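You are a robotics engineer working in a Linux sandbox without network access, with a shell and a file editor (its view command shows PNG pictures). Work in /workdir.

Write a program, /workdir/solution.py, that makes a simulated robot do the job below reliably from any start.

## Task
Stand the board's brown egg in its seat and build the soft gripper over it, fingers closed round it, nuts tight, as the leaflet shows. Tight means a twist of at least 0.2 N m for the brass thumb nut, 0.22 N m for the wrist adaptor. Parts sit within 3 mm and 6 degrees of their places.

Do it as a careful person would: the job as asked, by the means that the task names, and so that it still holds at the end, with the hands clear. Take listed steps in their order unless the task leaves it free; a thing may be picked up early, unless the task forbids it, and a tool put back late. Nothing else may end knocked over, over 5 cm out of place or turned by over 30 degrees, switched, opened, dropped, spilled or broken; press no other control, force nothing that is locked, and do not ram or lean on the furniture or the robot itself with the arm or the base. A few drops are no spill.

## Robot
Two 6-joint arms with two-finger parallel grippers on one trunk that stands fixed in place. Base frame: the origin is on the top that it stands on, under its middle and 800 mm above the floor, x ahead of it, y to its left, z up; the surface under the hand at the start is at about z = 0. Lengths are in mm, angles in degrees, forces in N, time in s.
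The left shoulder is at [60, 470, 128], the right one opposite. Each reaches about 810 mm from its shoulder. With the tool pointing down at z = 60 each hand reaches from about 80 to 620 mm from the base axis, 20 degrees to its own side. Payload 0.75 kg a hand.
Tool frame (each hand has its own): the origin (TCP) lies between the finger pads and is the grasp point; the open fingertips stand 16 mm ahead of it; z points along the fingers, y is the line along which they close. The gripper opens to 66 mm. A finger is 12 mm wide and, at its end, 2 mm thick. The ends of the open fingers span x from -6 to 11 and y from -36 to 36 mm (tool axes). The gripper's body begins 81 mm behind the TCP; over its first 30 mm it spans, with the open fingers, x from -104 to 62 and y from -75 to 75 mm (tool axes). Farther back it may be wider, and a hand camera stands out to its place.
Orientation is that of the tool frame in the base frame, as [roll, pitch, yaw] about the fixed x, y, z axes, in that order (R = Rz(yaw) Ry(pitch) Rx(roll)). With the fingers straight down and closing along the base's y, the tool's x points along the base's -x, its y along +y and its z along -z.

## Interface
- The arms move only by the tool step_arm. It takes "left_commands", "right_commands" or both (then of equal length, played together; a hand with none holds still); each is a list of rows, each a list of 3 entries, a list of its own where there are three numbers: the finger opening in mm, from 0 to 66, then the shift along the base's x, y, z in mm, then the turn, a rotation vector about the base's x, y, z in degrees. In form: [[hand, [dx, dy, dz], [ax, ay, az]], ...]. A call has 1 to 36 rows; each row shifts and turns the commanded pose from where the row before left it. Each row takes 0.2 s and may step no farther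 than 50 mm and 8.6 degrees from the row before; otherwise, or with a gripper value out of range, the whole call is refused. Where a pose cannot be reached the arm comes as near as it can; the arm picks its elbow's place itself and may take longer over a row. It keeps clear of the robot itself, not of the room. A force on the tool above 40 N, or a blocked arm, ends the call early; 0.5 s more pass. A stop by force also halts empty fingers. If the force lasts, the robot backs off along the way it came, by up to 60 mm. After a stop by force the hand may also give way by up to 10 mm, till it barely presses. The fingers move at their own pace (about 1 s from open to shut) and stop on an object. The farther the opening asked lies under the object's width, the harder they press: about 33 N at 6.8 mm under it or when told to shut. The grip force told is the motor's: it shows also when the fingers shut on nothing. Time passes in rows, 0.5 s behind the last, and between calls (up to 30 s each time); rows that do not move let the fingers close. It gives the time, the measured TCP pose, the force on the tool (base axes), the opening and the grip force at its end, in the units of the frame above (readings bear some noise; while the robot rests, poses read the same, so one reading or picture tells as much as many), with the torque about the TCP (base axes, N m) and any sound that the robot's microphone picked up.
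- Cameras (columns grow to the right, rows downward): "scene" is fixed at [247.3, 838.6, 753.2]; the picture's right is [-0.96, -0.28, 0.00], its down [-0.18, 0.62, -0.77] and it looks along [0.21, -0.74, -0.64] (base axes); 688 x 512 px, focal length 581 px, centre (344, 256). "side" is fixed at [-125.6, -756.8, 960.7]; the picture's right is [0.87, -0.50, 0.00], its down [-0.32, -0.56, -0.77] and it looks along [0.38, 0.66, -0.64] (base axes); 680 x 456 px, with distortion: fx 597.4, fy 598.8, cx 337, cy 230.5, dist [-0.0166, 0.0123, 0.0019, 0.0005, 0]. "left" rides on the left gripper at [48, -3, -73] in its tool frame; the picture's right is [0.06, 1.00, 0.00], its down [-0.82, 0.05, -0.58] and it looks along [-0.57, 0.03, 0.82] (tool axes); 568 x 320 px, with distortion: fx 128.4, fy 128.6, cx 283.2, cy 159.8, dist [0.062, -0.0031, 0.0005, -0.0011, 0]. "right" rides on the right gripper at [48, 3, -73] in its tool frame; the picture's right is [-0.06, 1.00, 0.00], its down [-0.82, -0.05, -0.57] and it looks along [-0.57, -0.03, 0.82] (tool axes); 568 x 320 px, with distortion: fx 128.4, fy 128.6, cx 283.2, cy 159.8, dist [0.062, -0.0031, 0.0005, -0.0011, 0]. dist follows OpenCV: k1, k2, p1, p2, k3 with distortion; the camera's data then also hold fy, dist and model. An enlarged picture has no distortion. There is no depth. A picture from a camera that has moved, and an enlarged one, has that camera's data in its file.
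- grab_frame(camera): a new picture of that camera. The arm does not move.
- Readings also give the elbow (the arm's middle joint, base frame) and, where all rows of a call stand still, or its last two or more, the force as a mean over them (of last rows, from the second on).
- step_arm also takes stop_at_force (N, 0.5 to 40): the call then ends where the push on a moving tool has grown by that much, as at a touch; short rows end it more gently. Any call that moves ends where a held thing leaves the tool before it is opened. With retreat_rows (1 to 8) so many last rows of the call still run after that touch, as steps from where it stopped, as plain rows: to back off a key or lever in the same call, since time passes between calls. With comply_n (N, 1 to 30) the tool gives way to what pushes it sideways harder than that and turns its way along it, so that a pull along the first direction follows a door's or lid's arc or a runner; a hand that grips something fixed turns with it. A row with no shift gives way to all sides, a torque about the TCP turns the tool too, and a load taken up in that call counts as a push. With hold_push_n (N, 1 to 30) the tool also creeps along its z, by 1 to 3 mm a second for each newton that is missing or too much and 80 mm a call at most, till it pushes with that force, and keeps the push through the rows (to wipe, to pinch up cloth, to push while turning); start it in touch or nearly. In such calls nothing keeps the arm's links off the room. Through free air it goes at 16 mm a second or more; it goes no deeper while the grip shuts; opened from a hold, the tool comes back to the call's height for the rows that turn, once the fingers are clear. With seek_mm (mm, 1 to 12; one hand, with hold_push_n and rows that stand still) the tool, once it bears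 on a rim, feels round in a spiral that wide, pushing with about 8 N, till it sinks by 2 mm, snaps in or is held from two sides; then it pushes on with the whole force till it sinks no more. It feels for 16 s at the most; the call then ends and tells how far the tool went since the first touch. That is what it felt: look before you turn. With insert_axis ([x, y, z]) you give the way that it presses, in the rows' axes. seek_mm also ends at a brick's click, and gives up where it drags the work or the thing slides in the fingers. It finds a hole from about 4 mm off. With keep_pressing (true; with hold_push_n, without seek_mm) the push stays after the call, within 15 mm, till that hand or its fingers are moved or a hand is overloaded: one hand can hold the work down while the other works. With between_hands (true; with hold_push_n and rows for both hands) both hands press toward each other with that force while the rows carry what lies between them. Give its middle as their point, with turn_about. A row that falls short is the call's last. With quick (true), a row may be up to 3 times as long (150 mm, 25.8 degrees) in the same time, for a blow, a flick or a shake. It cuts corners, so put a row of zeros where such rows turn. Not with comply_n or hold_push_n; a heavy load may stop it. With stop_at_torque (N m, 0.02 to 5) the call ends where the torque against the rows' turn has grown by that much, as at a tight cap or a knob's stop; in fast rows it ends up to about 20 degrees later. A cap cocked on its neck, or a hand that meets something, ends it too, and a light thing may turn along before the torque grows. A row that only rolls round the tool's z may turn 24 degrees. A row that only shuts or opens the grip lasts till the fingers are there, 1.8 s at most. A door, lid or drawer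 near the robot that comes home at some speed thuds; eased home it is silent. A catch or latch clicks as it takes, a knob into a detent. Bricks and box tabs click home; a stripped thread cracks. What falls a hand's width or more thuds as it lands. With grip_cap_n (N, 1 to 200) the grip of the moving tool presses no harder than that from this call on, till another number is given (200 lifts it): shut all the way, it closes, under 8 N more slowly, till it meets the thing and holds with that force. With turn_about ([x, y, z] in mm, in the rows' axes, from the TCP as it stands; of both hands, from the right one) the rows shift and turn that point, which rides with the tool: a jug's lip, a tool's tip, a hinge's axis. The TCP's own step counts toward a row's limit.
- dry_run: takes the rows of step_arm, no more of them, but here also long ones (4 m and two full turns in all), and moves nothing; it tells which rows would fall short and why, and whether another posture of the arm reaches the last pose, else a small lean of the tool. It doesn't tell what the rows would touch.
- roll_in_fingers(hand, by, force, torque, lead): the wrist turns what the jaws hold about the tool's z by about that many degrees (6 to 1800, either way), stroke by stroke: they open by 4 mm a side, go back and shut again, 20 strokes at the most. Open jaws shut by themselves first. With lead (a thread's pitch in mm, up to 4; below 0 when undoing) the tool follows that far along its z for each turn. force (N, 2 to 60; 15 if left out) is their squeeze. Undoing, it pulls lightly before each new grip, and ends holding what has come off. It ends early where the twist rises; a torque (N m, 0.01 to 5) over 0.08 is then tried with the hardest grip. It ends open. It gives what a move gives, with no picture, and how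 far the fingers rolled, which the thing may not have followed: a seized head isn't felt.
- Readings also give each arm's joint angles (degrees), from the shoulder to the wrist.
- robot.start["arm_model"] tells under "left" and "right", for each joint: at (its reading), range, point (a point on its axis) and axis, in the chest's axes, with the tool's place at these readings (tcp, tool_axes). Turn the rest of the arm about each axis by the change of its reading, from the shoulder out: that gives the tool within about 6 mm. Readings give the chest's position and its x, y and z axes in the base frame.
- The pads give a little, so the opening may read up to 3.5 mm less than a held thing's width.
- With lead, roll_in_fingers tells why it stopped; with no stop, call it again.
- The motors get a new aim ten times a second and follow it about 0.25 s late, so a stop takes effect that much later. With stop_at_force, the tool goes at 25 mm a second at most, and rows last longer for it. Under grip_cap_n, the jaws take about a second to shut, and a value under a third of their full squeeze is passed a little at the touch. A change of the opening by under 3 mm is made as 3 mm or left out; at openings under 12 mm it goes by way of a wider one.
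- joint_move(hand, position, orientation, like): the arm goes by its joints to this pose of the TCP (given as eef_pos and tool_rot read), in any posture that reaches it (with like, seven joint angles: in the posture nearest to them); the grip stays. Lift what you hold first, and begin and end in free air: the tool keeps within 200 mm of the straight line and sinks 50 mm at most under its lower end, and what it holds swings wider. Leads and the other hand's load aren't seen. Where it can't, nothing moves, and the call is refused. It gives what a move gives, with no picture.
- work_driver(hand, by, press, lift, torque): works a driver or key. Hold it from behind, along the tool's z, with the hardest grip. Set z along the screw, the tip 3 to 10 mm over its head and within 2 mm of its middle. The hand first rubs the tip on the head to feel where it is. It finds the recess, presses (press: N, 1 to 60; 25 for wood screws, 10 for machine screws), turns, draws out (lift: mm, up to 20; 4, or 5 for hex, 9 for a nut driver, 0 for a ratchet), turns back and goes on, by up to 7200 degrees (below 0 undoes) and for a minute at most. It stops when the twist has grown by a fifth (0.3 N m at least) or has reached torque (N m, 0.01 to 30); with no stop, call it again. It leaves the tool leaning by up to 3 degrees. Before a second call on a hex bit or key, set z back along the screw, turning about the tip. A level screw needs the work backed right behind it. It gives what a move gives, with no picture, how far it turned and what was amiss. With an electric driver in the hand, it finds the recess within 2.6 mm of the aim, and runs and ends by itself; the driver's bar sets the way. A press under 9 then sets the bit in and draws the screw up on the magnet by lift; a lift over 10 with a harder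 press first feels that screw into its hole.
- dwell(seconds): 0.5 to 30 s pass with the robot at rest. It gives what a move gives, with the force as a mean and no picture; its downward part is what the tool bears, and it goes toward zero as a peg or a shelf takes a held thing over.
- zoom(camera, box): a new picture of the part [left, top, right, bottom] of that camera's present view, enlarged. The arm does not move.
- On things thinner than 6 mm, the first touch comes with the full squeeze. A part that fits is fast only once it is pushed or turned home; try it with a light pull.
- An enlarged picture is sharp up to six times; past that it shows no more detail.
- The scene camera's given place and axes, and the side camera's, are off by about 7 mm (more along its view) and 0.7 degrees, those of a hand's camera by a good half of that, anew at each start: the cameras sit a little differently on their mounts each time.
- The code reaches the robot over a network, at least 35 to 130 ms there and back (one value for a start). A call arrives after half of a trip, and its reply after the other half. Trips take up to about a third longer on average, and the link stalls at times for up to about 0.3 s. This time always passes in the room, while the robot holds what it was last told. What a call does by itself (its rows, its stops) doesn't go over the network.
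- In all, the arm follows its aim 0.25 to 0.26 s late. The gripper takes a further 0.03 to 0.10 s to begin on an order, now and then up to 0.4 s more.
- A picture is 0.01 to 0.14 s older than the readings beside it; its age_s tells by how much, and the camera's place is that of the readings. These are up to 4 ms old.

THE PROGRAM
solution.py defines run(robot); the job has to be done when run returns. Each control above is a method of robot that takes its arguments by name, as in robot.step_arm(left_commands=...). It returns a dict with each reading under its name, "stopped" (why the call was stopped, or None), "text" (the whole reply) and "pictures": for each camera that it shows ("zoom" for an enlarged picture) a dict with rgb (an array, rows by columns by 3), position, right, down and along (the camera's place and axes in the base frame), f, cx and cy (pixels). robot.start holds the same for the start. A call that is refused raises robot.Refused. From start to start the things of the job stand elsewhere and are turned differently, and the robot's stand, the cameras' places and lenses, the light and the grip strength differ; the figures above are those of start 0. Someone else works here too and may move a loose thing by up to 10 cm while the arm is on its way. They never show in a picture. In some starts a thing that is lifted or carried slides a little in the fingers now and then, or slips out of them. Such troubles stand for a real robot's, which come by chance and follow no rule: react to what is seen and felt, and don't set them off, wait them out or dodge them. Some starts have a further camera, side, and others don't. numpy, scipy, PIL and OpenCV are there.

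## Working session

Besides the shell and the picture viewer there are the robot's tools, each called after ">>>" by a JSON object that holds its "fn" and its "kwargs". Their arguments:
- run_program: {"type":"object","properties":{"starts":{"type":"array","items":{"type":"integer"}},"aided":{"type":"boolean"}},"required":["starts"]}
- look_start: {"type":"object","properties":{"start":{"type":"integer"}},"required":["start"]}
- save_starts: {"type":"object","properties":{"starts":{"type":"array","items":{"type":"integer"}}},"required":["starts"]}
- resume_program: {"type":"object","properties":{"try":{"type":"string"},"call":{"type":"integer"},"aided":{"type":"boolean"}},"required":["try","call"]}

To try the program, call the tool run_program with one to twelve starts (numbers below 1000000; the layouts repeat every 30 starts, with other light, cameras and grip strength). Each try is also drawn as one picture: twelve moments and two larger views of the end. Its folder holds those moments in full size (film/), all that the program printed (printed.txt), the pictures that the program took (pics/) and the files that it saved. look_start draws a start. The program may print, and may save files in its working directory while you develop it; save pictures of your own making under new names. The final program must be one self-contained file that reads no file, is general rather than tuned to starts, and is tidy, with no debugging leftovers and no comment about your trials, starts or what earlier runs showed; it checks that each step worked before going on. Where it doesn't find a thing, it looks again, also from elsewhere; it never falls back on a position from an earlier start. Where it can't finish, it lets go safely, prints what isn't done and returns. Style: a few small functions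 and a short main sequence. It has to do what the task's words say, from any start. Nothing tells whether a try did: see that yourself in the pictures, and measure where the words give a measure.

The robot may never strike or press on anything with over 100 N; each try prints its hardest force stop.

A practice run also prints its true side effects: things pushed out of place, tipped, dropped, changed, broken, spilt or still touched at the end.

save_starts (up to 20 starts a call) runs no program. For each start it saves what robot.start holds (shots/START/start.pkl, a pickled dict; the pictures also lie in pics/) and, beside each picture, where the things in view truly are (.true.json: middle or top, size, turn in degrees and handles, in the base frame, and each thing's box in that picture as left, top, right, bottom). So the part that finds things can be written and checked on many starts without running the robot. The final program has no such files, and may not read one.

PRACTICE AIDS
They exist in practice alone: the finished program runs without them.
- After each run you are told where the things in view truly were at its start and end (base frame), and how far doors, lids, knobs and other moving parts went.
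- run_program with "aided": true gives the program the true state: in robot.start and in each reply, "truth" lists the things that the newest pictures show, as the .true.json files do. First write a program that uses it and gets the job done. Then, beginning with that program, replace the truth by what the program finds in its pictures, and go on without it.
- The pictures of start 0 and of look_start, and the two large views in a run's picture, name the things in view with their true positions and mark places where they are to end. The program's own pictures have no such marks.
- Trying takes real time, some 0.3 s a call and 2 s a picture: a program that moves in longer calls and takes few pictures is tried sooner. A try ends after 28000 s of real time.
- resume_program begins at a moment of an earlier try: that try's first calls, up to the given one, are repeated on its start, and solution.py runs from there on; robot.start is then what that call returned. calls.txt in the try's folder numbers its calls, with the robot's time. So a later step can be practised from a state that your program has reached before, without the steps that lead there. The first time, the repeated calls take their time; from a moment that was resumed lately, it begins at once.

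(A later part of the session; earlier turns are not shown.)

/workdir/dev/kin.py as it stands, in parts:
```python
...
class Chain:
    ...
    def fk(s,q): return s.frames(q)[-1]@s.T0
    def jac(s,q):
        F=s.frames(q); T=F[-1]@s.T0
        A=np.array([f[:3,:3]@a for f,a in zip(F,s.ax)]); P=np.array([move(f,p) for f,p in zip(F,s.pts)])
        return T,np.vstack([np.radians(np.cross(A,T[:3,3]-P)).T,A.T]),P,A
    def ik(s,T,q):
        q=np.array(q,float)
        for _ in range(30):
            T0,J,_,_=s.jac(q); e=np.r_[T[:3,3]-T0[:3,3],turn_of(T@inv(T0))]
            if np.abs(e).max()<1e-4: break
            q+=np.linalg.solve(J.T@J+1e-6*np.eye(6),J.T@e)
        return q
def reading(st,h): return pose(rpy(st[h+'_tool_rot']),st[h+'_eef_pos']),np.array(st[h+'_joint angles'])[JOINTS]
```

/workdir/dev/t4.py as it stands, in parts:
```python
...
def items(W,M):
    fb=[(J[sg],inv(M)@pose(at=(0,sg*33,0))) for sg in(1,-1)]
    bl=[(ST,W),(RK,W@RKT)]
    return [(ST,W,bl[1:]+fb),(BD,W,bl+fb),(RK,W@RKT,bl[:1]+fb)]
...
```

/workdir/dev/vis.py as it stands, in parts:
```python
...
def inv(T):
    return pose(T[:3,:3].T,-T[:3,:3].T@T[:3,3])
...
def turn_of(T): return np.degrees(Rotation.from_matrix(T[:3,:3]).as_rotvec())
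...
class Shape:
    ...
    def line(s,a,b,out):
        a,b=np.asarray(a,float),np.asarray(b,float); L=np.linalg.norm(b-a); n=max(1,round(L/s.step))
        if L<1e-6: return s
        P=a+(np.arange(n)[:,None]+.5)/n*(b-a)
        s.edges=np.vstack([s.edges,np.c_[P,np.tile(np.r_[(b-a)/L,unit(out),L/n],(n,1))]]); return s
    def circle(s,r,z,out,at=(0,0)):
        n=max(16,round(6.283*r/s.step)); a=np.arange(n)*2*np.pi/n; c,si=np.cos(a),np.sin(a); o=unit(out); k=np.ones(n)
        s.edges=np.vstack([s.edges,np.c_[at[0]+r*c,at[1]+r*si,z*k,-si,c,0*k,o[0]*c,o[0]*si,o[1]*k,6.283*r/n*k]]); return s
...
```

```bash
cd /workdir/dev; cat > t9.py <<'E'
from kin import *
import pickle,sys
np.set_printoptions(suppress=True,linewidth=190,precision=2)
D=pickle.load(open('../runs/008_start0/log.pkl','rb'))
h='left'; ch=Chain(D['start'],h); t0=0
for qc,st,n,still in D['log'][:60]:
    T,q=reading(st,h); q=ch.ik(T,q); J=ch.jac(q)[1]
    W=np.r_[np.array(st[h+'_wrist_force'])*1e-3*180/np.pi,st[h+'_wrist_torque']]
    print(n,still,round(st['time']-t0,1),qc[h],qc[h]-q,J.T@W); t0=st['time']
E
python3 t9.py
```

```text
5 0 1.6 [ 35.   0.  70.   0. 100.  30.] [ 0.14 -1.05  0.15 -0.54 -0.34 -0.39] [-0.19  1.2   1.21 -0.15  0.21  0.12]
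1 2 1.1 [ 35.   0.  70.   0. 100.  30.] [ 0.15 -0.95  0.16 -0.6  -0.33 -0.27] [0.1  1.35 1.49 0.02 0.36 0.04]
1 5 1.8 [ 35.   0.  70.   0. 100.  30.] [ 0.15 -0.92  0.23 -0.54 -0.33 -0.26] [-0.02  1.03  1.14 -0.01  0.29  0.08]
1 0 0.8 [ 35.25   0.25  70.25   0.5  100.5   30.5 ] [ 0.4  -0.7   0.6  -0.21 -0.41  0.16] [-0.49  0.43  0.16 -0.29 -0.19 -0.02]
1 0 0.7 [ 35.5   0.5  70.5   1.  101.   31. ] [ 0.67 -0.39  0.75 -0.17 -0.28  0.35] [ 0.03 -0.31 -0.67 -0.04 -0.43 -0.08]
1 0 0.8 [ 35.75   0.75  70.75   1.5  101.5   31.5 ] [ 0.5  -0.14  0.97 -0.14 -0.23  0.18] [-0.25 -0.73 -1.09 -0.13 -0.5  -0.05]
1 0 0.9 [ 36.   1.  71.   2. 102.  32.] [ 0.51  0.07  0.67 -0.23 -0.15  0.12] [-0.13 -0.09 -0.19 -0.15 -0.13 -0.07]
1 0 0.8 [ 36.25   1.25  71.25   2.5  102.5   32.5 ] [ 0.38  0.03  0.99 -0.09 -0.22  0.1 ] [-0.1  -0.54 -0.42 -0.12 -0.09 -0.05]
1 0 0.7 [ 36.5   1.5  71.5   3.  103.   33. ] [ 0.6   0.04  1.03 -0.22 -0.28  0.14] [-0.08 -1.02 -1.03 -0.1  -0.27 -0.08]
1 0 0.8 [ 36.75   1.75  71.75   3.5  103.5   33.5 ] [ 0.59  0.05  0.99 -0.4  -0.25  0.54] [-0.39 -0.51 -0.56 -0.24 -0.14 -0.03]
1 0 0.8 [ 37.   2.  72.   4. 104.  34.] [ 0.5   0.14  1.12 -0.19 -0.3   0.38] [-0.2  -0.65 -0.48 -0.13 -0.   -0.02]
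1 0 0.8 [ 36.75   1.75  71.75   3.5  103.5   33.5 ] [ 0.23 -0.24  0.71 -0.59 -0.18 -0.27] [-0.3  -0.74 -1.25 -0.06 -0.47  0.04]
1 0 0.8 [ 36.5   1.5  71.5   3.  103.   33. ] [ 0.01 -0.47  0.45 -0.56 -0.62  0.01] [0.01 0.91 1.53 0.01 0.6  0.04]
1 0 0.8 [ 36.25   1.25  71.25   2.5  102.5   32.5 ] [-0.02 -0.74  0.34 -0.72 -0.54 -0.13] [0.13 0.95 0.96 0.1  0.27 0.06]
1 0 0.7 [ 36.   1.  71.   2. 102.  32.] [-0.   -0.96  0.2  -0.58 -0.54 -0.06] [0.46 1.46 1.12 0.27 0.03 0.06]
1 0 0.8 [ 35.75   0.75  70.75   1.5  101.5   31.5 ] [-0.03 -0.95  0.14 -0.7  -0.46 -0.08] [-0.1   1.63  1.46 -0.01  0.27  0.09]
1 0 0.9 [ 35.5   0.5  70.5   1.  101.   31. ] [-0.04 -0.93  0.13 -0.53 -0.74 -0.04] [0.26 1.32 1.04 0.18 0.07 0.06]
1 0 0.8 [ 35.25   0.25  70.25   0.5  100.5   30.5 ] [-0.02 -1.    0.16 -0.62 -0.58 -0.11] [-0.13  1.4   0.89 -0.04 -0.03  0.04]
1 0 0.7 [ 35.   0.  70.   0. 100.  30.] [ 0.06 -0.92  0.35 -0.62 -0.68  0.11] [0.25 1.08 0.72 0.15 0.03 0.07]
1 0 0.8 [35.38 -0.4  71.92  0.31 98.39 31.08] [ 0.51 -0.46  0.46 -0.53 -0.19  0.33] [-0.24 -0.32 -2.35 -0.18 -1.61 -0.05]
2 2 1.4 [28.02 -0.66 66.26 -2.2  98.37 29.05] [ 0.07 -0.62 -0.8  -0.56  0.22 -0.04] [0.3  1.65 1.28 0.16 0.2  0.07]
2 0 0.9 [37.71  0.28 67.77 -2.77 98.63 30.66] [ 0.16  0.37  0.57 -0.47 -0.21  0.17] [ 0.41 -0.75 -1.15  0.16 -0.57 -0.08]
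2 2 1.4 [33.04 -0.39 72.35  4.48 96.22 34.54] [-0.14 -0.25  0.71 -0.22 -0.37  0.21] [ 0.21 -0.52 -1.55  0.13 -0.89 -0.08]
2 0 0.9 [40.4   3.95 71.07 -3.62 99.99 31.97] [ 0.5   0.58 -0.71 -0.75  0.32 -0.  ] [0.1  0.18 2.11 0.15 1.51 0.07]
2 2 1.4 [ 34.56  -1.17  71.74  -0.5  100.33  29.74] [-0.08 -0.65  0.   -0.05  0.05 -0.13] [ 0.22  0.26 -0.91  0.13 -0.81  0.1 ]
1 0 0.7 [36.   -0.62 71.82 -1.32 99.34 30.94] [ 0.4  -0.05  0.05 -0.53 -0.26  0.13] [-0.06  0.21  0.64  0.    0.46 -0.09]
1 2 1.2 [33.72  0.63 70.58  1.29 99.25 31.69] [ 0.11  0.19 -0.38 -0.15 -0.11  0.51] [ 0.34  0.72  2.37  0.06  1.44 -0.06]
1 0 0.8 [ 35.16  -0.59  68.66  -1.4  100.5   30.99] [ 0.65 -0.92  0.24 -0.75 -0.5  -0.06] [-0.28  1.27  0.49 -0.1  -0.31  0.04]
1 2 1.1 [32.75  0.39 69.42  0.11 99.92 30.2 ] [ 0.11  0.22  0.53 -0.49  0.05  0.1 ] [ 0.03 -0.82 -1.15 -0.02 -0.49  0.04]
10 0 2.6 [ 40.  15.  50.  30.  70. -20.] [ 0.66 -0.01 -0.38 -0.85 -0.98 -0.37] [ 0.93  0.82  2.71 -0.21  2.47  0.05]
1 2 1.2 [ 40.  15.  50.  30.  70. -20.] [ 0.67 -0.08 -0.29 -0.98 -0.94 -0.3 ] [ 0.56  0.93  2.83 -0.34  2.52  0.06]
1 5 1.7 [ 40.  15.  50.  30.  70. -20.] [ 0.65 -0.16 -0.12 -0.95 -1.01 -0.37] [ 0.21  0.97  2.41 -0.39  2.05  0.05]
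1 0 0.8 [ 40.25  15.25  50.25  30.5   70.5  -19.5 ] [ 0.72 -0.56  0.39 -0.83 -0.96  0.15] [ 1.13  1.79  3.14 -0.34  2.33 -0.04]
1 0 0.7 [ 40.5  15.5  50.5  31.   71.  -19. ] [ 0.8  -0.46  0.72 -0.99 -0.82  0.28] [ 0.63 -0.37  0.35  0.03  0.57 -0.1 ]
1 0 0.9 [ 40.75  15.75  50.75  31.5   71.5  -18.5 ] [ 0.77 -0.43  0.81 -0.85 -0.53  0.28] [-0.38 -1.39 -1.01  0.02 -0.32 -0.11]
1 0 0.8 [ 41.  16.  51.  32.  72. -18.] [ 0.74 -0.63  0.99 -0.79 -1.08  0.4 ] [ 0.17  0.19  1.03 -0.25  0.95 -0.09]
1 0 0.7 [ 41.25  16.25  51.25  32.5   72.5  -17.5 ] [ 0.76 -0.59  1.13 -0.89 -0.89  0.2 ] [-0.95 -1.33 -1.58 -0.03 -0.96 -0.11]
1 0 0.8 [ 41.5  16.5  51.5  33.   73.  -17. ] [ 0.59 -0.32  0.33 -0.9  -0.22  0.48] [-0.44 -1.12 -1.44  0.13 -0.84 -0.04]
1 0 0.9 [ 41.75  16.75  51.75  33.5   73.5  -16.5 ] [ 0.42 -0.49  0.49 -0.71 -0.22  0.09] [-0.16 -0.95 -0.67  0.05 -0.21 -0.02]
1 0 0.9 [ 42.  17.  52.  34.  74. -16.] [ 0.6  -0.44  0.23 -1.05 -0.26  0.33] [-0.42  0.2   0.4  -0.33  0.26 -0.07]
1 0 0.7 [ 41.75  16.75  51.75  33.5   73.5  -16.5 ] [ 0.36 -0.64 -0.14 -1.11 -0.58 -0.07] [ 1.32  1.07  2.77 -0.12  2.36  0.06]
1 0 0.8 [ 41.5  16.5  51.5  33.   73.  -17. ] [ 0.08 -0.9  -0.   -1.02 -0.22 -0.19] [-0.56 -0.11 -1.03  0.16 -0.99  0.07]
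1 0 0.9 [ 41.25  16.25  51.25  32.5   72.5  -17.5 ] [-0.02 -1.13  0.71 -0.97 -0.91 -0.36] [-0.04  0.41  0.49 -0.03  0.32  0.09]
1 0 0.7 [ 41.  16.  51.  32.  72. -18.] [-0.14 -1.45  0.72 -0.84 -1.07 -0.64] [ 1.19  1.58  2.31 -0.04  1.66  0.1 ]
1 0 0.8 [ 40.75  15.75  50.75  31.5   71.5  -18.5 ] [-0.16 -1.71  0.69 -0.78 -0.98 -0.51] [ 0.02  0.65 -0.08  0.09 -0.39  0.07]
1 0 0.7 [ 40.5  15.5  50.5  31.   71.  -19. ] [ 0.02 -1.57  0.35 -1.09 -0.51 -0.04] [-0.82 -0.3  -2.57  0.33 -2.52  0.1 ]
1 0 0.8 [ 40.25  15.25  50.25  30.5   70.5  -19.5 ] [ 0.11 -1.75  0.82 -1.1  -1.35 -0.54] [ 0.66  1.51  1.93 -0.14  1.26  0.09]
1 0 0.8 [ 40.  15.  50.  30.  70. -20.] [ 0.08 -1.88  0.53 -1.26 -0.97  0.06] [ 0.14  1.15  0.17  0.08 -0.41  0.12]
2 0 1.0 [ 42.36  17.53  50.23  25.72  69.59 -22.31] [ 0.94 -1.01  0.91 -1.43 -1.36 -0.2 ] [ 0.63  1.11  2.85 -0.15  2.36  0.13]
2 2 1.4 [ 41.08  18.97  49.96  33.13  74.21 -16.55] [ 0.1  -0.8   0.72 -0.75 -0.76  0.03] [ 1.27  0.51  1.77 -0.1   1.65 -0.09]
3 0 1.1 [ 40.96  13.92  44.3   29.67  67.59 -16.76] [ 0.23 -2.59  1.61 -1.03 -1.64 -0.01] [ 0.31  1.99  1.62 -0.22  0.77 -0.03]
2 2 1.4 [ 40.9   14.68  46.44  22.81  71.54 -20.89] [ 0.23 -1.66  1.2  -1.73 -0.76  0.21] [-0.4  -1.63 -2.77  0.38 -2.2   0.11]
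3 0 1.2 [ 44.94  17.75  53.2   30.14  72.75 -18.89] [ 0.32 -0.38  0.52 -0.66 -0.23  0.16] [-0.47 -1.55 -1.35  0.07 -0.63 -0.04]
2 2 1.3 [ 39.8   13.96  50.61  29.8   69.56 -19.48] [ 0.25 -1.59 -0.85 -1.16 -0.09  0.44] [ 0.03  1.24  0.27 -0.07 -0.31  0.03]
1 0 0.8 [ 41.09  14.95  49.72  31.64  68.72 -20.59] [ 0.54 -0.69 -0.58 -1.03 -0.14  0.27] [ 1.06  0.97  2.72 -0.26  2.33  0.04]
1 2 1.1 [ 40.81  14.52  50.16  28.71  69.53 -18.62] [ 0.25 -1.31  0.27 -1.53 -0.45  0.57] [ 0.83  0.67  1.76 -0.07  1.49 -0.06]
1 0 0.8 [ 39.99  14.44  49.13  33.07  69.92 -22.02] [-0.16 -1.46  0.19 -0.68 -0.43 -0.27] [ 0.21  0.87  0.92 -0.16  0.58  0.03]
1 2 1.1 [ 39.53  14.    49.3   28.53  71.2  -18.41] [ 0.13 -1.91  0.67 -1.27 -0.7   0.27] [ 0.47  2.13  2.25 -0.36  1.22 -0.07]
14 0 3.4 [ 30. -20. 100. -60.  50.  60.] [ 0.27 -0.64  0.78 -1.6   0.93  1.86] [ 0.76 -0.01 -1.6  -0.31 -0.96 -0.01]
1 2 1.2 [ 30. -20. 100. -60.  50.  60.] [ 0.3  -0.47  0.56 -1.54  0.98  1.94] [ 1.03  0.33 -1.69 -0.29 -1.19 -0.03]
```

```bash
cd /workdir/dev; cat > t9.py <<'E'
from kin import *
import pickle,sys
np.set_printoptions(suppress=True,linewidth=190,precision=1)
D=pickle.load(open('../runs/008_start0/log.pkl','rb'))
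import matplotlib
E
python3 t9.py 2>&1 | tail -1; cat > plot.py <<'E'
import numpy as np, cv2
def plot(series,out='/workdir/pics/m.png',w=1500,h=170):
    """series: list of (label, list of arrays)"""
    im=np.full((h*len(series),w,3),255,np.uint8); cols=[(200,0,0),(0,140,0),(0,0,220),(150,0,150),(0,150,150),(90,90,90)]
    for k,(lab,ys) in enumerate(series):
        ys=[np.asarray(y,float) for y in ys]; lo=min(np.nanmin(y) for y in ys); hi=max(np.nanmax(y) for y in ys)+1e-9
        Y=lambda y:k*h+h-8-(y-lo)/(hi-lo)*(h-24); n=max(len(y) for y in ys)
        X=lambda i:60+i*(w-70)/max(n-1,1)
        for i in range(0,n,10): cv2.line(im,(int(X(i)),k*h),(int(X(i)),k*h+h),(230,230,230))
        if lo<0<hi: cv2.line(im,(60,int(Y(0))),(w,int(Y(0))),(170,170,170))
        for y,c in zip(ys,cols):
            P=np.c_[X(np.arange(len(y))),Y(y)].astype(np.int32); cv2.polylines(im,[P],False,c,1,cv2.LINE_AA)
            for p in P: cv2.circle(im,tuple(int(a) for a in p),2,c,-1)
        for t,p in((lab,(70,k*h+12)),(f'{hi:.2f}',(2,k*h+22)),(f'{lo:.2f}',(2,k*h+h-6))): cv2.putText(im,t,p,0,.42,(0,0,0),1,cv2.LINE_AA)
        cv2.line(im,(0,k*h),(w,k*h),(0,0,0))
    cv2.imwrite(out,im[...,::-1])
E
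cat > t9.py <<'E'
from kin import *
from plot import plot
import pickle,sys
D=pickle.load(open('../runs/008_start0/log.pkl','rb'))
h='left'; ch=Chain(D['start'],h); E=[];Q=[];W=[];dq=[]
for qc,st,n,still in D['log']:
    T,q=reading(st,h); C=ch.fk(qc[h]); E.append(np.r_[C[:3,3]-T[:3,3],turn_of(inv(T)@C)]); Q.append(qc[h]-q); W.append(np.r_[st[h+'_wrist_force'],st[h+'_wrist_torque']]); dq.append(qc[h])
E,Q,W=map(np.array,(E,Q,W)); dq=np.sign(np.diff(np.array(dq),axis=0,prepend=0))
plot([('pos err',E[:,:3].T),('rot err',E[:,3:].T),('F',W[:,:3].T),('q1,dir',[Q[:,0],dq[:,0]*.2]),('q2',[Q[:,1],dq[:,1]*.2]),('q3',[Q[:,2],dq[:,2]*.2]),('q4 q5 q6',Q[:,3:].T)],h=150)
E
rm -f ../pics/m.png; python3 t9.py
```

```text
ModuleNotFoundError: No module named 'matplotlib'
```

View /workdir/pics/m.png

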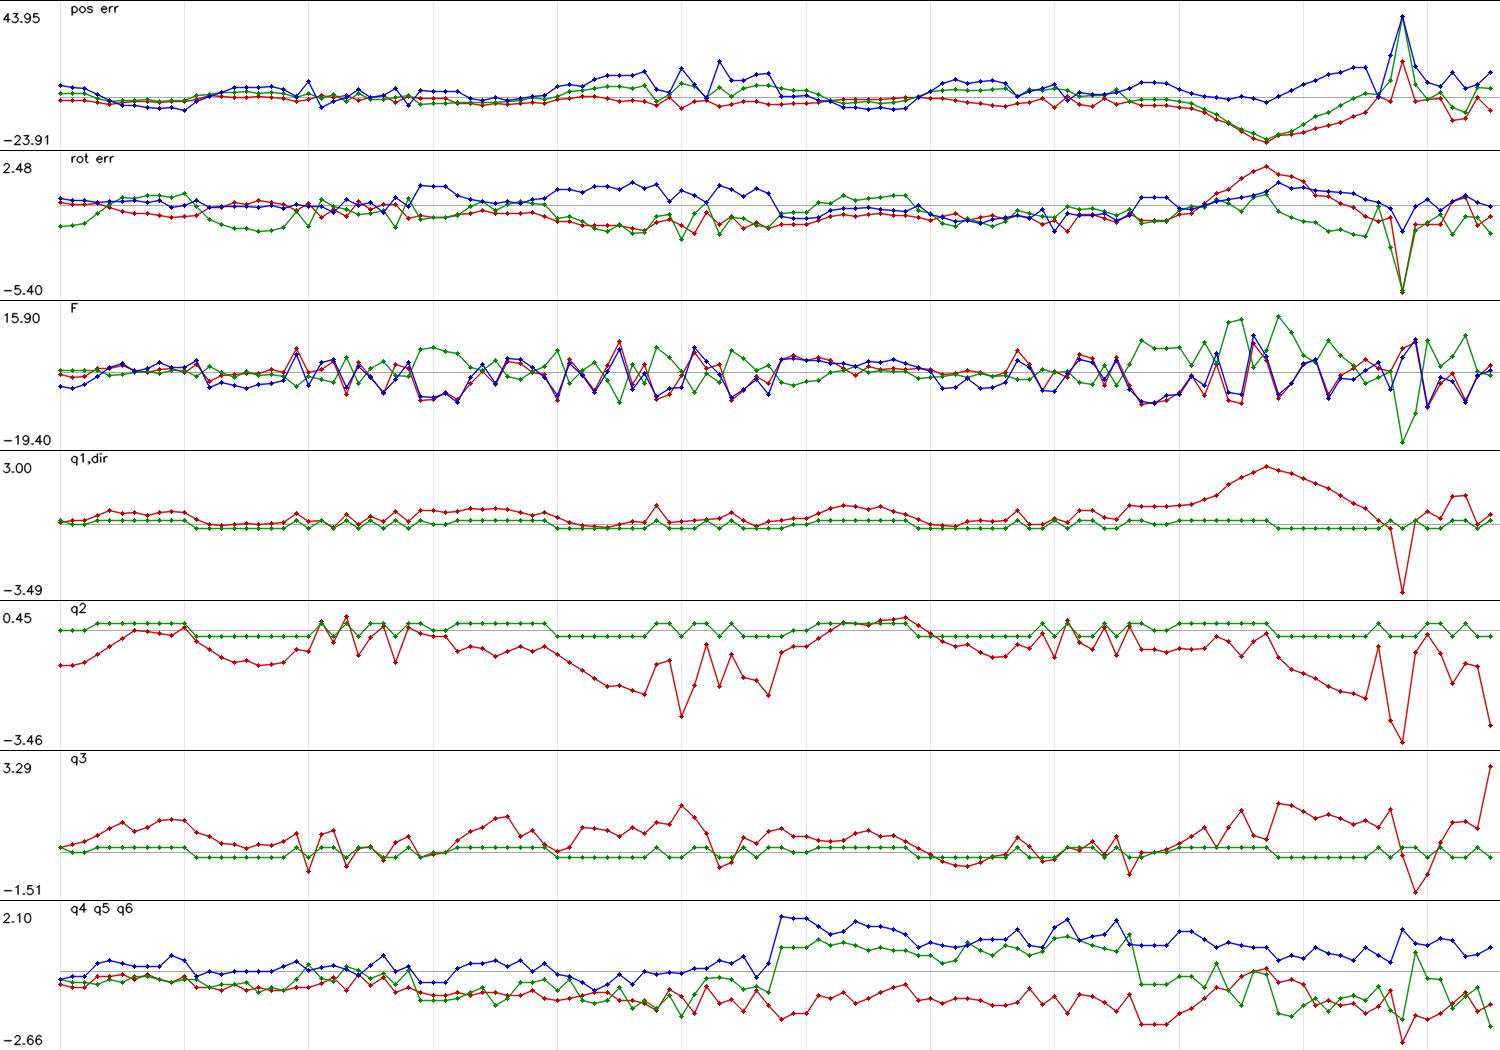

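```bash
cd /workdir; cat > solution.py <<'E'
import sys; sys.path.insert(0,'/workdir/dev')
from kin import *
import pickle
def run(robot):
    rng=np.random.default_rng(0); H=('left','right'); st=dict(robot.start); log=[]
    ch={h:Chain(st,h) for h in H}; C={h:reading(st,h)[0] for h in H}; qc={h:ch[h].ik(C[h],reading(st,h)[1]) for h in H}
    def go(tq,still=0,n=1):
        while True:
            rows={}
            for h in H:
                Ts=[ch[h].fk(qc[h]+(tq[h]-qc[h])*k/n) for k in range(n+1)]
                rows[h]=[[66,list(b[:3,3]-a[:3,3]),list(turn_of(b@inv(a)))] for a,b in zip(Ts,Ts[1:])]
            if all(np.linalg.norm(r[1])<45 and np.linalg.norm(r[2])<8 for h in H for r in rows[h]): break
            n+=1
        z=[[66,[0,0,0],[0,0,0]]]*still
        r=robot.step_arm(left_commands=rows['left']+z,right_commands=rows['right']+z)
        qc.update({h:tq[h].copy() for h in H}); log.append(({h:tq[h].copy() for h in H},{k:v for k,v in r.items() if k!='pictures'},n,still))
        if r['stopped']: print(r['stopped'])
    for base in([10,0,70,0,100,30],[10,20,50,30,70,-20]):
        b=np.array(base,float); go({h:b for h in H}); go({h:b for h in H},2)
        for k in range(20): go({h:b+rng.normal(size=6)*2 for h in H},3)
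        for k in range(20): go({h:b+rng.normal(size=6)*2 for h in H},1,6)
        for j in range(6):
            for a in(3,0,-3,0): go({h:b+a*np.eye(6)[j] for h in H},2)
    pickle.dump(dict(start={k:v for k,v in st.items() if k!='pictures'},log=log),open('log.pkl','wb'))
E
```

```text
(no output)
```

>>> {"fn": "run_program", "kwargs": {"starts": [0]}}

```text
start 0: the program ran to its end; ended at 200 s after 132 calls; force stops 0; side effects: none; picture: runs/009_start0/film.png
truly, at the start (base frame, mm): egg seat middle [219.0, 205.0, 18.0], turned 95.0 degrees; test egg middle [342.0, 362.0, 51.0], turned 94.0 degrees; gripper palm middle [490.0, 352.0, 52.0], turned -42.0 degrees; bellows finger middle [457.0, -44.0, 109.0], turned 0.0 degrees; seal ring middle [518.0, -156.0, 21.0], turned 102.0 degrees; bellows finger middle [457.0, -100.0, 109.0], turned 0.0 degrees; seal ring middle [413.0, -22.0, 28.0], turned 82.0 degrees; bellows finger middle [457.0, -156.0, 109.0], turned 0.0 degrees; seal ring middle [282.0, 184.0, 28.0], turned -9.0 degrees; air manifold middle [280.0, -65.0, 29.0], turned -90.0 degrees; brass thumb nut middle [347.0, 276.0, 30.0], turned -73.0 degrees; brass thumb nut middle [295.0, 284.0, 30.0], turned -174.0 degrees; brass thumb nut middle [263.0, 66.0, 30.0], turned -74.0 degrees; wrist adaptor middle [302.0, -194.0, 45.0], turned -32.0 degrees; inlet coupling middle [195.0, 256.0, 7.0], turned 111.0 degrees; trial stand middle [376.0, 100.0, 110.0], turned -90.0 degrees
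truly, at the end (base frame, mm): egg seat middle [219.0, 205.0, 18.0], turned 95.0 degrees; test egg middle [342.0, 362.0, 51.0], turned 94.0 degrees; gripper palm middle [490.0, 352.0, 52.0], turned -42.0 degrees; bellows finger middle [457.0, -44.0, 109.0], turned 0.0 degrees; seal ring middle [518.0, -156.0, 21.0], turned 102.0 degrees; bellows finger middle [457.0, -100.0, 109.0], turned 0.0 degrees; bellows finger middle [457.0, -156.0, 109.0], turned 0.0 degrees; seal ring middle [282.0, 184.0, 28.0], turned -9.0 degrees; air manifold middle [280.0, -65.0, 29.0], turned -90.0 degrees; brass thumb nut middle [347.0, 276.0, 30.0], turned -73.0 degrees; brass thumb nut middle [295.0, 284.0, 30.0], turned -174.0 degrees; brass thumb nut middle [263.0, 66.0, 30.0], turned -74.0 degrees; wrist adaptor middle [302.0, -194.0, 45.0], turned -32.0 degrees; inlet coupling middle [195.0, 256.0, 7.0], turned 111.0 degrees; brown mushroom middle [450.0, -355.0, 24.0], turned -90.0 degrees; small foam sheet middle [459.0, -354.0, 3.0], turned -90.0 degrees
truly, parts that move: air pump switch slides from 0 (shut) to 16 (open) mm: 0 at the start, 0 to 0 on the way, 0 at the end
```

```bash
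cd /workdir/dev; ls ../runs | tail -1; cat > t9.py <<'E'
from kin import *
from plot import plot
import pickle,sys,glob
D=pickle.load(open(sorted(glob.glob('../runs/*_start0/log.pkl'))[-1],'rb'))
h='left'; ch=Chain(D['start'],h); E=[];Q=[];W=[];dq=[]
for qc,st,n,still in D['log']:
    T,q=reading(st,h); C=ch.fk(qc[h]); E.append(np.r_[C[:3,3]-T[:3,3],turn_of(inv(T)@C)]); Q.append(qc[h]-q); W.append(np.r_[st[h+'_wrist_force'],st[h+'_wrist_torque']]); dq.append(qc[h])
E,Q,W=map(np.array,(E,Q,W)); dq=np.clip(np.diff(np.array(dq),axis=0,prepend=0),-1,1)
plot([('pos err',E[:,:3].T)]+[(f'q{j+1},dir',[Q[:,j],dq[:,j]*.3]) for j in range(6)],h=140)
E
rm -f ../pics/m.png; python3 t9.py
```

```text
009_start0
```

View /workdir/pics/m.png

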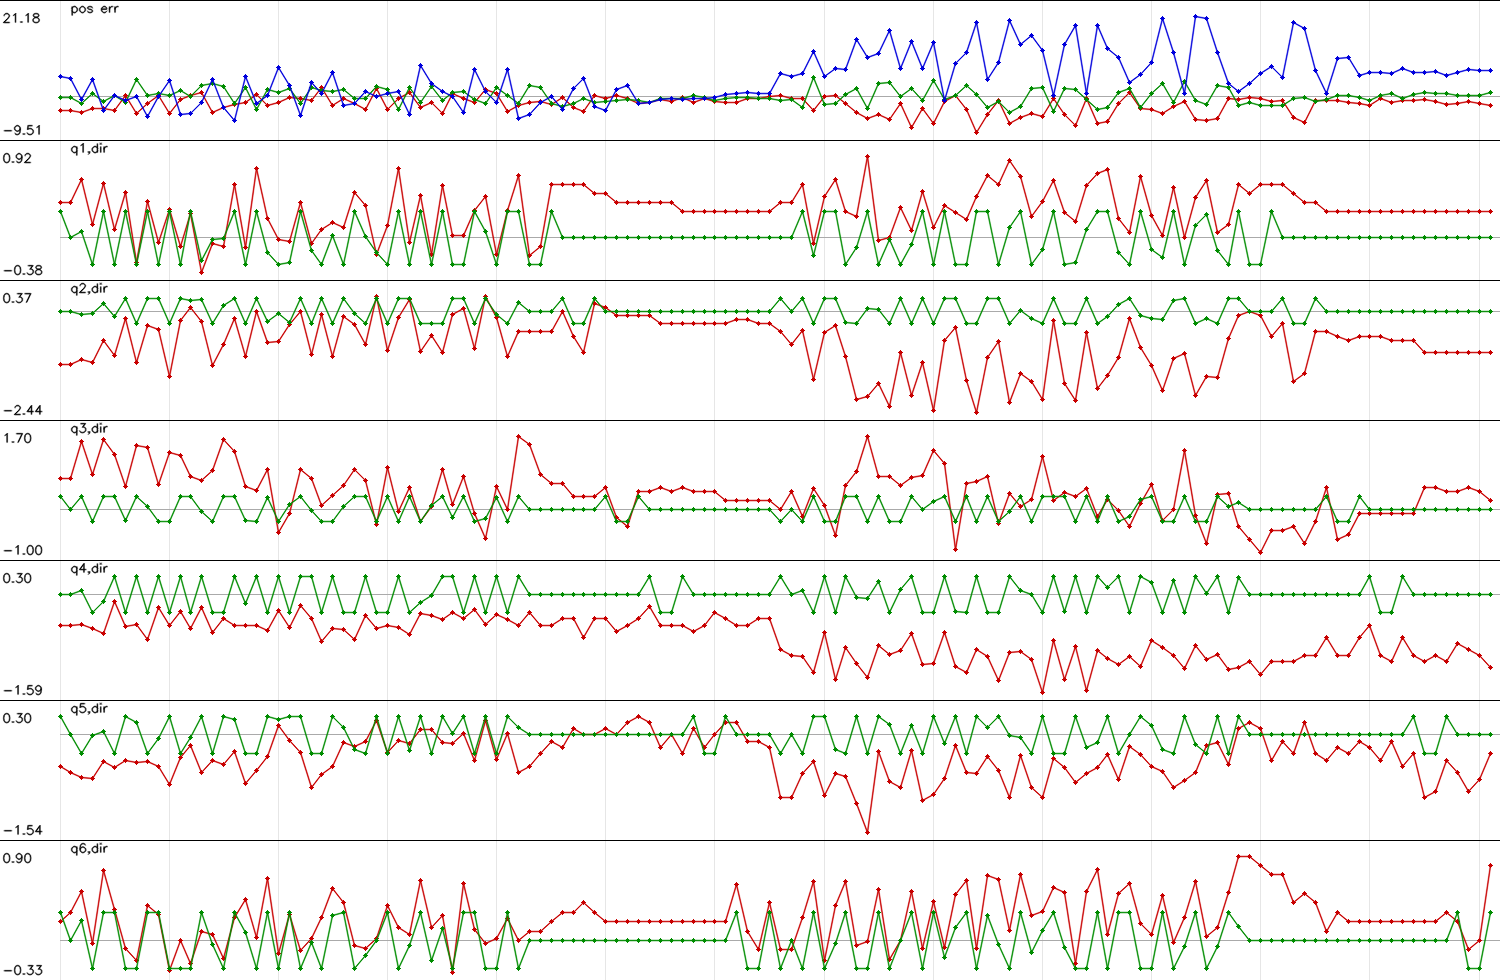

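```bash
cd /workdir/dev; cat > t10.py <<'E'
from kin import *
import pickle,sys,glob
np.set_printoptions(suppress=True,linewidth=190,precision=2)
D=pickle.load(open('../runs/009_start0/log.pkl','rb'))
for h in('left','right'):
  ch=Chain(D['start'],h); Q=[];QC=[];F=[]
  for qc,st,n,still in D['log']:
    T,q=reading(st,h); Q.append(q); QC.append(qc[h]); F.append(st[h+'_mean force'] if st.get(h+'_mean force') else st[h+'_wrist_force'])
  Q,QC=np.array(Q),np.array(QC); E=QC-Q
  for a,b in((2,42),(68,108)):
    k=np.arange(a,b); d=QC[k]-QC[k-1]; s=np.clip(Q[k]-Q[k-1],-.3,.3)/.3
    print(h,a)
    for j in range(3):
        for name,X in(('sign',np.c_[s[:,j]]),('+prev',np.c_[s[:,j],E[k-1,j]]),('+step',np.c_[s[:,j],d[:,:3]]),('+pos',np.c_[s[:,j],QC[k,:3]-QC[a-1,:3]]),('+signs',np.c_[s])):
            X=np.c_[np.ones(len(k)),X]; c=np.linalg.lstsq(X,E[k,j],rcond=None)[0]; print('  ',j,name,round(np.std(E[k,j]-X@c),2),c)
  if h=='left':
    for k in range(68,90): print(QC[k]-QC[k-1],Q[k]-Q[k-1],E[k],F[k])
E
python3 t10.py | head -56; python3 - <<'E'
import pickle
D=pickle.load(open('/workdir/runs/009_start0/log.pkl','rb'))
print(D['log'][75][1]['text'][:300]); print([k for k in D['log'][75][1]])
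print(set(l[1]['text'].split('time:')[0] for l in D['log']))
E
```

```text
left 2
   0 sign 0.18 [0.21 0.26]
   0 +prev 0.18 [ 0.21  0.26 -0.01]
   0 +step 0.17 [ 0.2   0.23  0.01  0.02 -0.  ]
   0 +pos 0.18 [ 0.2   0.26  0.    0.01 -0.  ]
   0 +signs 0.18 [ 0.21  0.27  0.02 -0.    0.01 -0.04  0.03]
   1 sign 0.28 [-0.58  0.49]
   1 +prev 0.28 [-0.57  0.49  0.01]
   1 +step 0.27 [-0.56  0.4  -0.    0.04  0.03]
   1 +pos 0.27 [-0.58  0.46  0.02  0.02  0.02]
   1 +signs 0.27 [-0.58 -0.02  0.48  0.03 -0.04  0.01 -0.03]
   2 sign 0.46 [0.61 0.44]
   2 +prev 0.44 [0.46 0.43 0.24]
   2 +step 0.45 [ 0.6   0.53  0.01 -0.04 -0.03]
   2 +pos 0.45 [ 0.63  0.46 -0.03 -0.06 -0.01]
   2 +signs 0.45 [ 0.62  0.05 -0.06  0.43  0.   -0.1   0.04]
left 68
   0 sign 0.2 [0.38 0.2 ]
   0 +prev 0.2 [0.38 0.2  0.01]
   0 +step 0.19 [ 0.38  0.19 -0.    0.02 -0.01]
   0 +pos 0.18 [ 0.37  0.24 -0.03  0.04 -0.02]
   0 +signs 0.19 [ 0.37  0.18  0.02 -0.03 -0.   -0.04 -0.04]
   1 sign 0.37 [-1.33  0.61]
   1 +prev 0.37 [-1.27  0.62  0.05]
   1 +step 0.31 [-1.35  0.34 -0.03  0.12  0.03]
   1 +pos 0.35 [-1.35  0.54  0.02  0.06  0.03]
   1 +signs 0.34 [-1.33  0.04  0.64  0.13  0.03 -0.06  0.06]
   2 sign 0.52 [0.36 0.27]
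   2 +prev 0.51 [0.29 0.28 0.2 ]
   2 +step 0.5 [ 0.36  0.39  0.03 -0.04 -0.05]
   2 +pos 0.49 [ 0.38  0.3   0.   -0.09 -0.03]
   2 +signs 0.5 [ 0.35 -0.03 -0.06  0.26 -0.05  0.07 -0.08]
[ 1.09  3.53 -0.97  0.19 -1.41 -2.35] [ 0.9  3.2 -0.4  0.2 -1.8 -2.7] [ 0.59 -0.47 -0.17 -1.01 -0.61  0.25] [-8.72, 1.52, -4.79]
[-0.66 -4.88  3.26 -3.97  0.98  3.68] [ 0.  -3.7  2.6 -3.7  0.8  3.3] [-0.06 -1.65  0.49 -1.28 -0.43  0.63] [11.61, -2.48, 5.57]
[ 2.03  1.95 -2.31  4.66  1.87 -2.75] [ 1.5  0.8 -1.9  4.   2.4 -1.9] [ 0.46 -0.5   0.08 -0.62 -0.96 -0.22] [-10.63, 2.21, -6.24]
[ 1.39  3.16 -3.41 -1.16 -0.76 -0.1 ] [ 1.2  3.  -2.7 -0.4 -1.1 -0.7] [ 0.65 -0.34 -0.63 -1.38 -0.61  0.38] [-11.08, 2.71, -6.23]
[-4.06 -0.86  4.68  1.02 -1.35  5.15] [-3.7 -0.1  3.5  0.5 -1.3  4.9] [ 0.29 -1.1   0.55 -0.86 -0.66  0.63] [7.29, -1.25, 4.14]
[-0.35 -2.34  1.31 -0.17  2.27 -6.08] [-0.3 -1.3  1.   0.1  2.7 -5.4] [ 0.24 -2.14  0.86 -1.14 -1.09 -0.05] [9.49, -2.01, 3.22]
[ 1.27  0.27 -5.06 -0.21 -2.25 -1.36] [ 0.6  0.2 -5.9  0.  -1.8 -1.4] [ 0.92 -2.07  1.7  -1.35 -1.54 -0.01] [-7.25, 1.57, -5.34]
[-1.05  0.12  5.25  0.72  2.78  2.86] [-0.1 -0.2  6.2  0.2  1.5  2.3] [-0.03 -1.76  0.75 -0.83 -0.26  0.55] [8.56, -1.67, 3.67]
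[-0.06 -1.66 -2.59 -2.45  0.53 -1.55] [-0.1 -1.1 -2.6 -2.3  1.  -0.8] [ 0.01 -2.32  0.76 -0.98 -0.74 -0.2 ] [-0.92, -0.42, -4.16]
[-1.67  2.01 -3.2   0.27 -2.59 -0.01] [-2.   0.7 -3.   0.2 -2.5 -0.2] [ 0.34 -1.01  0.55 -0.91 -0.83 -0.  ] [-5.86, 0.48, -3.18]
[-0.25 -4.02  2.59  5.66  0.48  4.03] [ 0.  -3.   2.4  5.4 -0.1  3.5] [ 0.09 -2.03  0.74 -0.64 -0.24  0.53] [12.13, -1.91, 6.66]
[ 1.93  1.4  -0.05 -6.1  -5.4  -3.91] [ 1.5  0.6 -0.1 -5.6 -4.6 -3.3] [ 0.52 -1.23  0.78 -1.15 -1.04 -0.09] [-8.61, 1.41, -5.33]
[-1.   -2.06  0.58 -1.98  4.2   3.61] [-0.6 -0.9  0.  -2.   4.1  3.1] [ 0.12 -2.4   1.36 -1.12 -0.94  0.42] [5.45, -1.23, 0.78]
[ 4.85  3.7   2.4   3.4  -0.45 -0.59] [ 4.6  2.   2.7  2.9 -0.7 -0.1] [ 0.37 -0.7   1.06 -0.63 -0.69 -0.07] [1.24, -0.19, 3.24]
[-3.68  2.6  -3.5  -0.96  3.82  0.46] [-3.6  2.3 -1.5 -0.4  3.3 -0.1] [ 0.29 -0.4  -0.94 -1.18 -0.17  0.49] [-11.22, 1.78, -6.28]
[-0.98 -1.37  5.83 -2.29 -4.23  1.15] [-0.9 -0.1  4.3 -2.2 -3.8  1. ] [ 0.2  -1.67  0.58 -1.27 -0.6   0.64] [4.39, -0.6, 1.09]
[ 1.86 -3.97 -6.93  6.17  2.09 -2.03] [ 1.6 -3.2 -7.   5.8  2.1 -1.3] [ 0.46 -2.44  0.65 -0.9  -0.61 -0.09] [-0.38, 0.12, -3.77]
[ 1.04  1.23  4.9  -2.11  0.38  0.88] [ 0.8 -0.1  4.8 -2.   0.1  0.1] [ 0.7  -1.11  0.75 -1.01 -0.34  0.7 ] [4.89, -0.16, 4.02]
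[-2.3   3.28 -3.09 -3.29  1.57 -0.14] [-2.2  2.9 -2.  -2.9  1.8 -0.1] [ 0.6  -0.73 -0.34 -1.4  -0.57  0.65] [-10.56, 1.66, -5.99]
[ 0.37 -1.48 -0.2   1.85 -0.03 -2.85] [ 0.1  0.  -0.9  1.4  0.4 -2.3] [ 0.87 -2.21  0.36 -0.94 -1.    0.11] [-0.98, 0.38, -3.97]
[ 1.11  0.1   1.48  0.21 -0.13  1.2 ] [ 1.3 -0.6  1.8  0.2 -0.8  0.6] [ 0.68 -1.51  0.05 -0.93 -0.32  0.7 ] [14.2, -1.7, 5.7]
[-1.64 -0.59 -3.43 -0.02 -5.31 -0.44] [-1.2 -0.4 -3.6  0.1 -4.8  0. ] [ 0.24 -1.71  0.22 -1.06 -0.83  0.26] [5.4, -1.1, 1.2]
right 2
   0 sign 0.21 [0.57 0.28]
time: 114.8
left_eef_pos: [596.1, 276.6, 320.9]
left_tool_rot: [-157.4, 40.6, 158.0]
left_wrist_force: [9.5, -1.8, 4.3]
left_mean force: [8.56, -1.67, 3.67]
left_wrist_torque: [0.0, -0.12, 0.01]
left_grip_width: 65.9
left_grip_force: 0.1
left_joint angles: [9.7, 22.7, 0.0, 52.0, 31.9, 72.4, -21.5]
l
['stopped', 'text', 'time', 'left_eef_pos', 'left_tool_rot', 'left_wrist_force', 'left_mean force', 'left_wrist_torque', 'left_grip_width', 'left_grip_force', 'left_joint angles', 'left_elbow', 'right_eef_pos', 'right_tool_rot', 'right_wrist_force', 'right_mean force', 'right_wrist_torque', 'right_grip_width', 'right_grip_force', 'right_joint angles', 'right_elbow', "left joints allow a turn about the tool's z of", "right joints allow a turn about the tool's z of", 'chest position', 'chest axes']
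{''}
```

```bash
cd /workdir/dev; cat > t10.py <<'E'
from kin import *
import pickle,sys,glob
np.set_printoptions(suppress=True,linewidth=190,precision=2)
def res(f,h,a,b):
  D=pickle.load(open(f,'rb'))
  ch=Chain(D['start'],h); Q=[];QC=[];F=[]
  for qc,st,n,still in D['log']:
    T,q=reading(st,h); Q.append(q); QC.append(qc[h])
  Q,QC=np.array(Q),np.array(QC); E=QC-Q
  k=np.arange(a,b); s=np.clip(Q[k]-Q[k-1],-.3,.3)/.3; R=[]
  for j in range(6):
    X=np.c_[np.ones(len(k)),s[:,j]]; c=np.linalg.lstsq(X,E[k,j],rcond=None)[0]; R.append(E[k,j]-X@c)
  R=np.array(R).T; J=ch.jac(QC[a])[1]
  return R,R@J.T,np.array([ch.fk(q)[:3,3] for q in QC[k]])
f='../runs/009_start0/log.pkl'
for a,b in((2,42),(68,108)):
  L,Lc,P=res(f,'left',a,b); R,Rc,_=res(f,'right',a,b)
  print([round(np.corrcoef(L[:,j],R[:,j])[0,1],2) for j in range(6)],L.std(0),Lc.std(0),Rc.std(0))
  d=np.linalg.norm(P[:,None]-P,axis=2); e=np.linalg.norm(Lc[:,None,:3]-Lc[:,:3],axis=2)
  print([round(np.sqrt((e[(d>x)&(d<y)]**2).mean()),1) for x,y in((0,8),(8,15),(15,25),(25,40),(40,99))])
L,_,_=res('../runs/008_start0/log.pkl','left',19,29);R,_,_=res('../runs/008_start7/log.pkl','left',19,29)
print([round(np.corrcoef(L[:,j],R[:,j])[0,1],2) for j in range(6)])
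E
python3 t10.py
```

```text
[np.float64(0.45), np.float64(-0.32), np.float64(-0.21), np.float64(0.08), np.float64(0.1), np.float64(0.36)] [0.18 0.28 0.46 0.12 0.26 0.16] [1.17 1.12 1.67 0.13 0.29 0.18] [1.23 1.24 1.58 0.12 0.29 0.16]
[np.float64(4.4), np.float64(3.8), np.float64(3.4), np.float64(3.3), np.float64(3.0)]
[np.float64(-0.05), np.float64(0.02), np.float64(-0.02), np.float64(-0.21), np.float64(0.12), np.float64(0.16)] [0.2  0.37 0.52 0.18 0.3  0.19] [1.28 1.73 2.65 0.15 0.36 0.16] [1.62 1.52 3.52 0.15 0.47 0.19]
[np.float64(6.9), np.float64(4.9), np.float64(5.5), np.float64(5.1), np.float64(4.4)]
[np.float64(0.66), np.float64(0.65), np.float64(-0.72), np.float64(0.35), np.float64(-0.19), np.float64(0.07)]
```

```bash
cd /workdir; python3 - <<'E'
s=open('solution.py').read()
a=s.index("    for base in"); b=s.index("    pickle.dump")
s=s[:a]+'''    b=np.array([10,0,70,0,90,30.]); go({h:b for h in H}); go({h:b for h in H},2); sg=1
    for step,n,still in((.1,1,0),(.1,1,3),(.3,1,0),(.3,4,0),(1,1,1),(1,8,1)):
        u=np.array([1,1,-1,0,1,1.])*sg; sg=-sg
        go({h:qc[h]+u*2 for h in H},1,2)
        for k in range(14): go({h:qc[h]+u*step for h in H},still,n)
'''+s[b:]
open('solution.py','w').write(s)
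E
```

```text
(no output)
```

>>> {"fn": "run_program", "kwargs": {"starts": [0]}}

```text
start 0: the program ran to its end; ended at 118 s after 92 calls; force stops 0; side effects: none; picture: runs/010_start0/film.png
truly, at the start (base frame, mm): egg seat middle [219.0, 205.0, 18.0], turned 95.0 degrees; test egg middle [342.0, 362.0, 51.0], turned 94.0 degrees; gripper palm middle [490.0, 352.0, 52.0], turned -42.0 degrees; bellows finger middle [457.0, -44.0, 109.0], turned 0.0 degrees; seal ring middle [518.0, -156.0, 21.0], turned 102.0 degrees; bellows finger middle [457.0, -100.0, 109.0], turned 0.0 degrees; seal ring middle [413.0, -22.0, 28.0], turned 82.0 degrees; bellows finger middle [457.0, -156.0, 109.0], turned 0.0 degrees; seal ring middle [282.0, 184.0, 28.0], turned -9.0 degrees; air manifold middle [280.0, -65.0, 29.0], turned -90.0 degrees; brass thumb nut middle [347.0, 276.0, 30.0], turned -73.0 degrees; brass thumb nut middle [295.0, 284.0, 30.0], turned -174.0 degrees; brass thumb nut middle [263.0, 66.0, 30.0], turned -74.0 degrees; wrist adaptor middle [302.0, -194.0, 45.0], turned -32.0 degrees; inlet coupling middle [195.0, 256.0, 7.0], turned 111.0 degrees; trial stand middle [376.0, 100.0, 110.0], turned -90.0 degrees
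truly, at the end (base frame, mm): egg seat middle [219.0, 205.0, 18.0], turned 95.0 degrees; test egg middle [342.0, 362.0, 51.0], turned 94.0 degrees; gripper palm middle [490.0, 352.0, 52.0], turned -42.0 degrees; bellows finger middle [457.0, -44.0, 109.0], turned 0.0 degrees; seal ring middle [518.0, -156.0, 21.0], turned 102.0 degrees; bellows finger middle [457.0, -100.0, 109.0], turned 0.0 degrees; seal ring middle [413.0, -22.0, 28.0], turned 82.0 degrees; bellows finger middle [457.0, -156.0, 109.0], turned 0.0 degrees; seal ring middle [282.0, 184.0, 28.0], turned -9.0 degrees; air manifold middle [280.0, -65.0, 29.0], turned -90.0 degrees; brass thumb nut middle [347.0, 276.0, 30.0], turned -73.0 degrees; brass thumb nut middle [295.0, 284.0, 30.0], turned -174.0 degrees; brass thumb nut middle [263.0, 66.0, 30.0], turned -74.0 degrees; wrist adaptor middle [302.0, -194.0, 45.0], turned -32.0 degrees; inlet coupling middle [195.0, 256.0, 7.0], turned 111.0 degrees; brown mushroom middle [450.0, -355.0, 24.0], turned -90.0 degrees
```

```bash
cd /workdir/dev; cat > t9.py <<'E'
from kin import *
from plot import plot
import pickle,sys,glob
D=pickle.load(open(sorted(glob.glob('../runs/*_start0/log.pkl'))[-1],'rb'))
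S={}
for h in('left','right'):
  ch=Chain(D['start'],h); E=[];Q=[];W=[]
  for qc,st,n,still in D['log']:
    T,q=reading(st,h); q=ch.ik(T,q); C=ch.fk(qc[h]); E.append(np.r_[C[:3,3]-T[:3,3],turn_of(inv(T)@C)]); Q.append(qc[h]-q); W.append(np.r_[st[h+'_wrist_force'],st[h+'_wrist_torque']])
  S[h]=[np.array(a) for a in(E,Q,W)]
plot([('pos err',S['left'][0][:,:3].T),('F',S['left'][2][:,:3].T)]+[(f'q{j+1}',[S[h][1][:,j] for h in S]) for j in(0,1,2,4)],h=150)
E
rm -f ../pics/m.png; python3 t9.py
```

```text
(no output)
```

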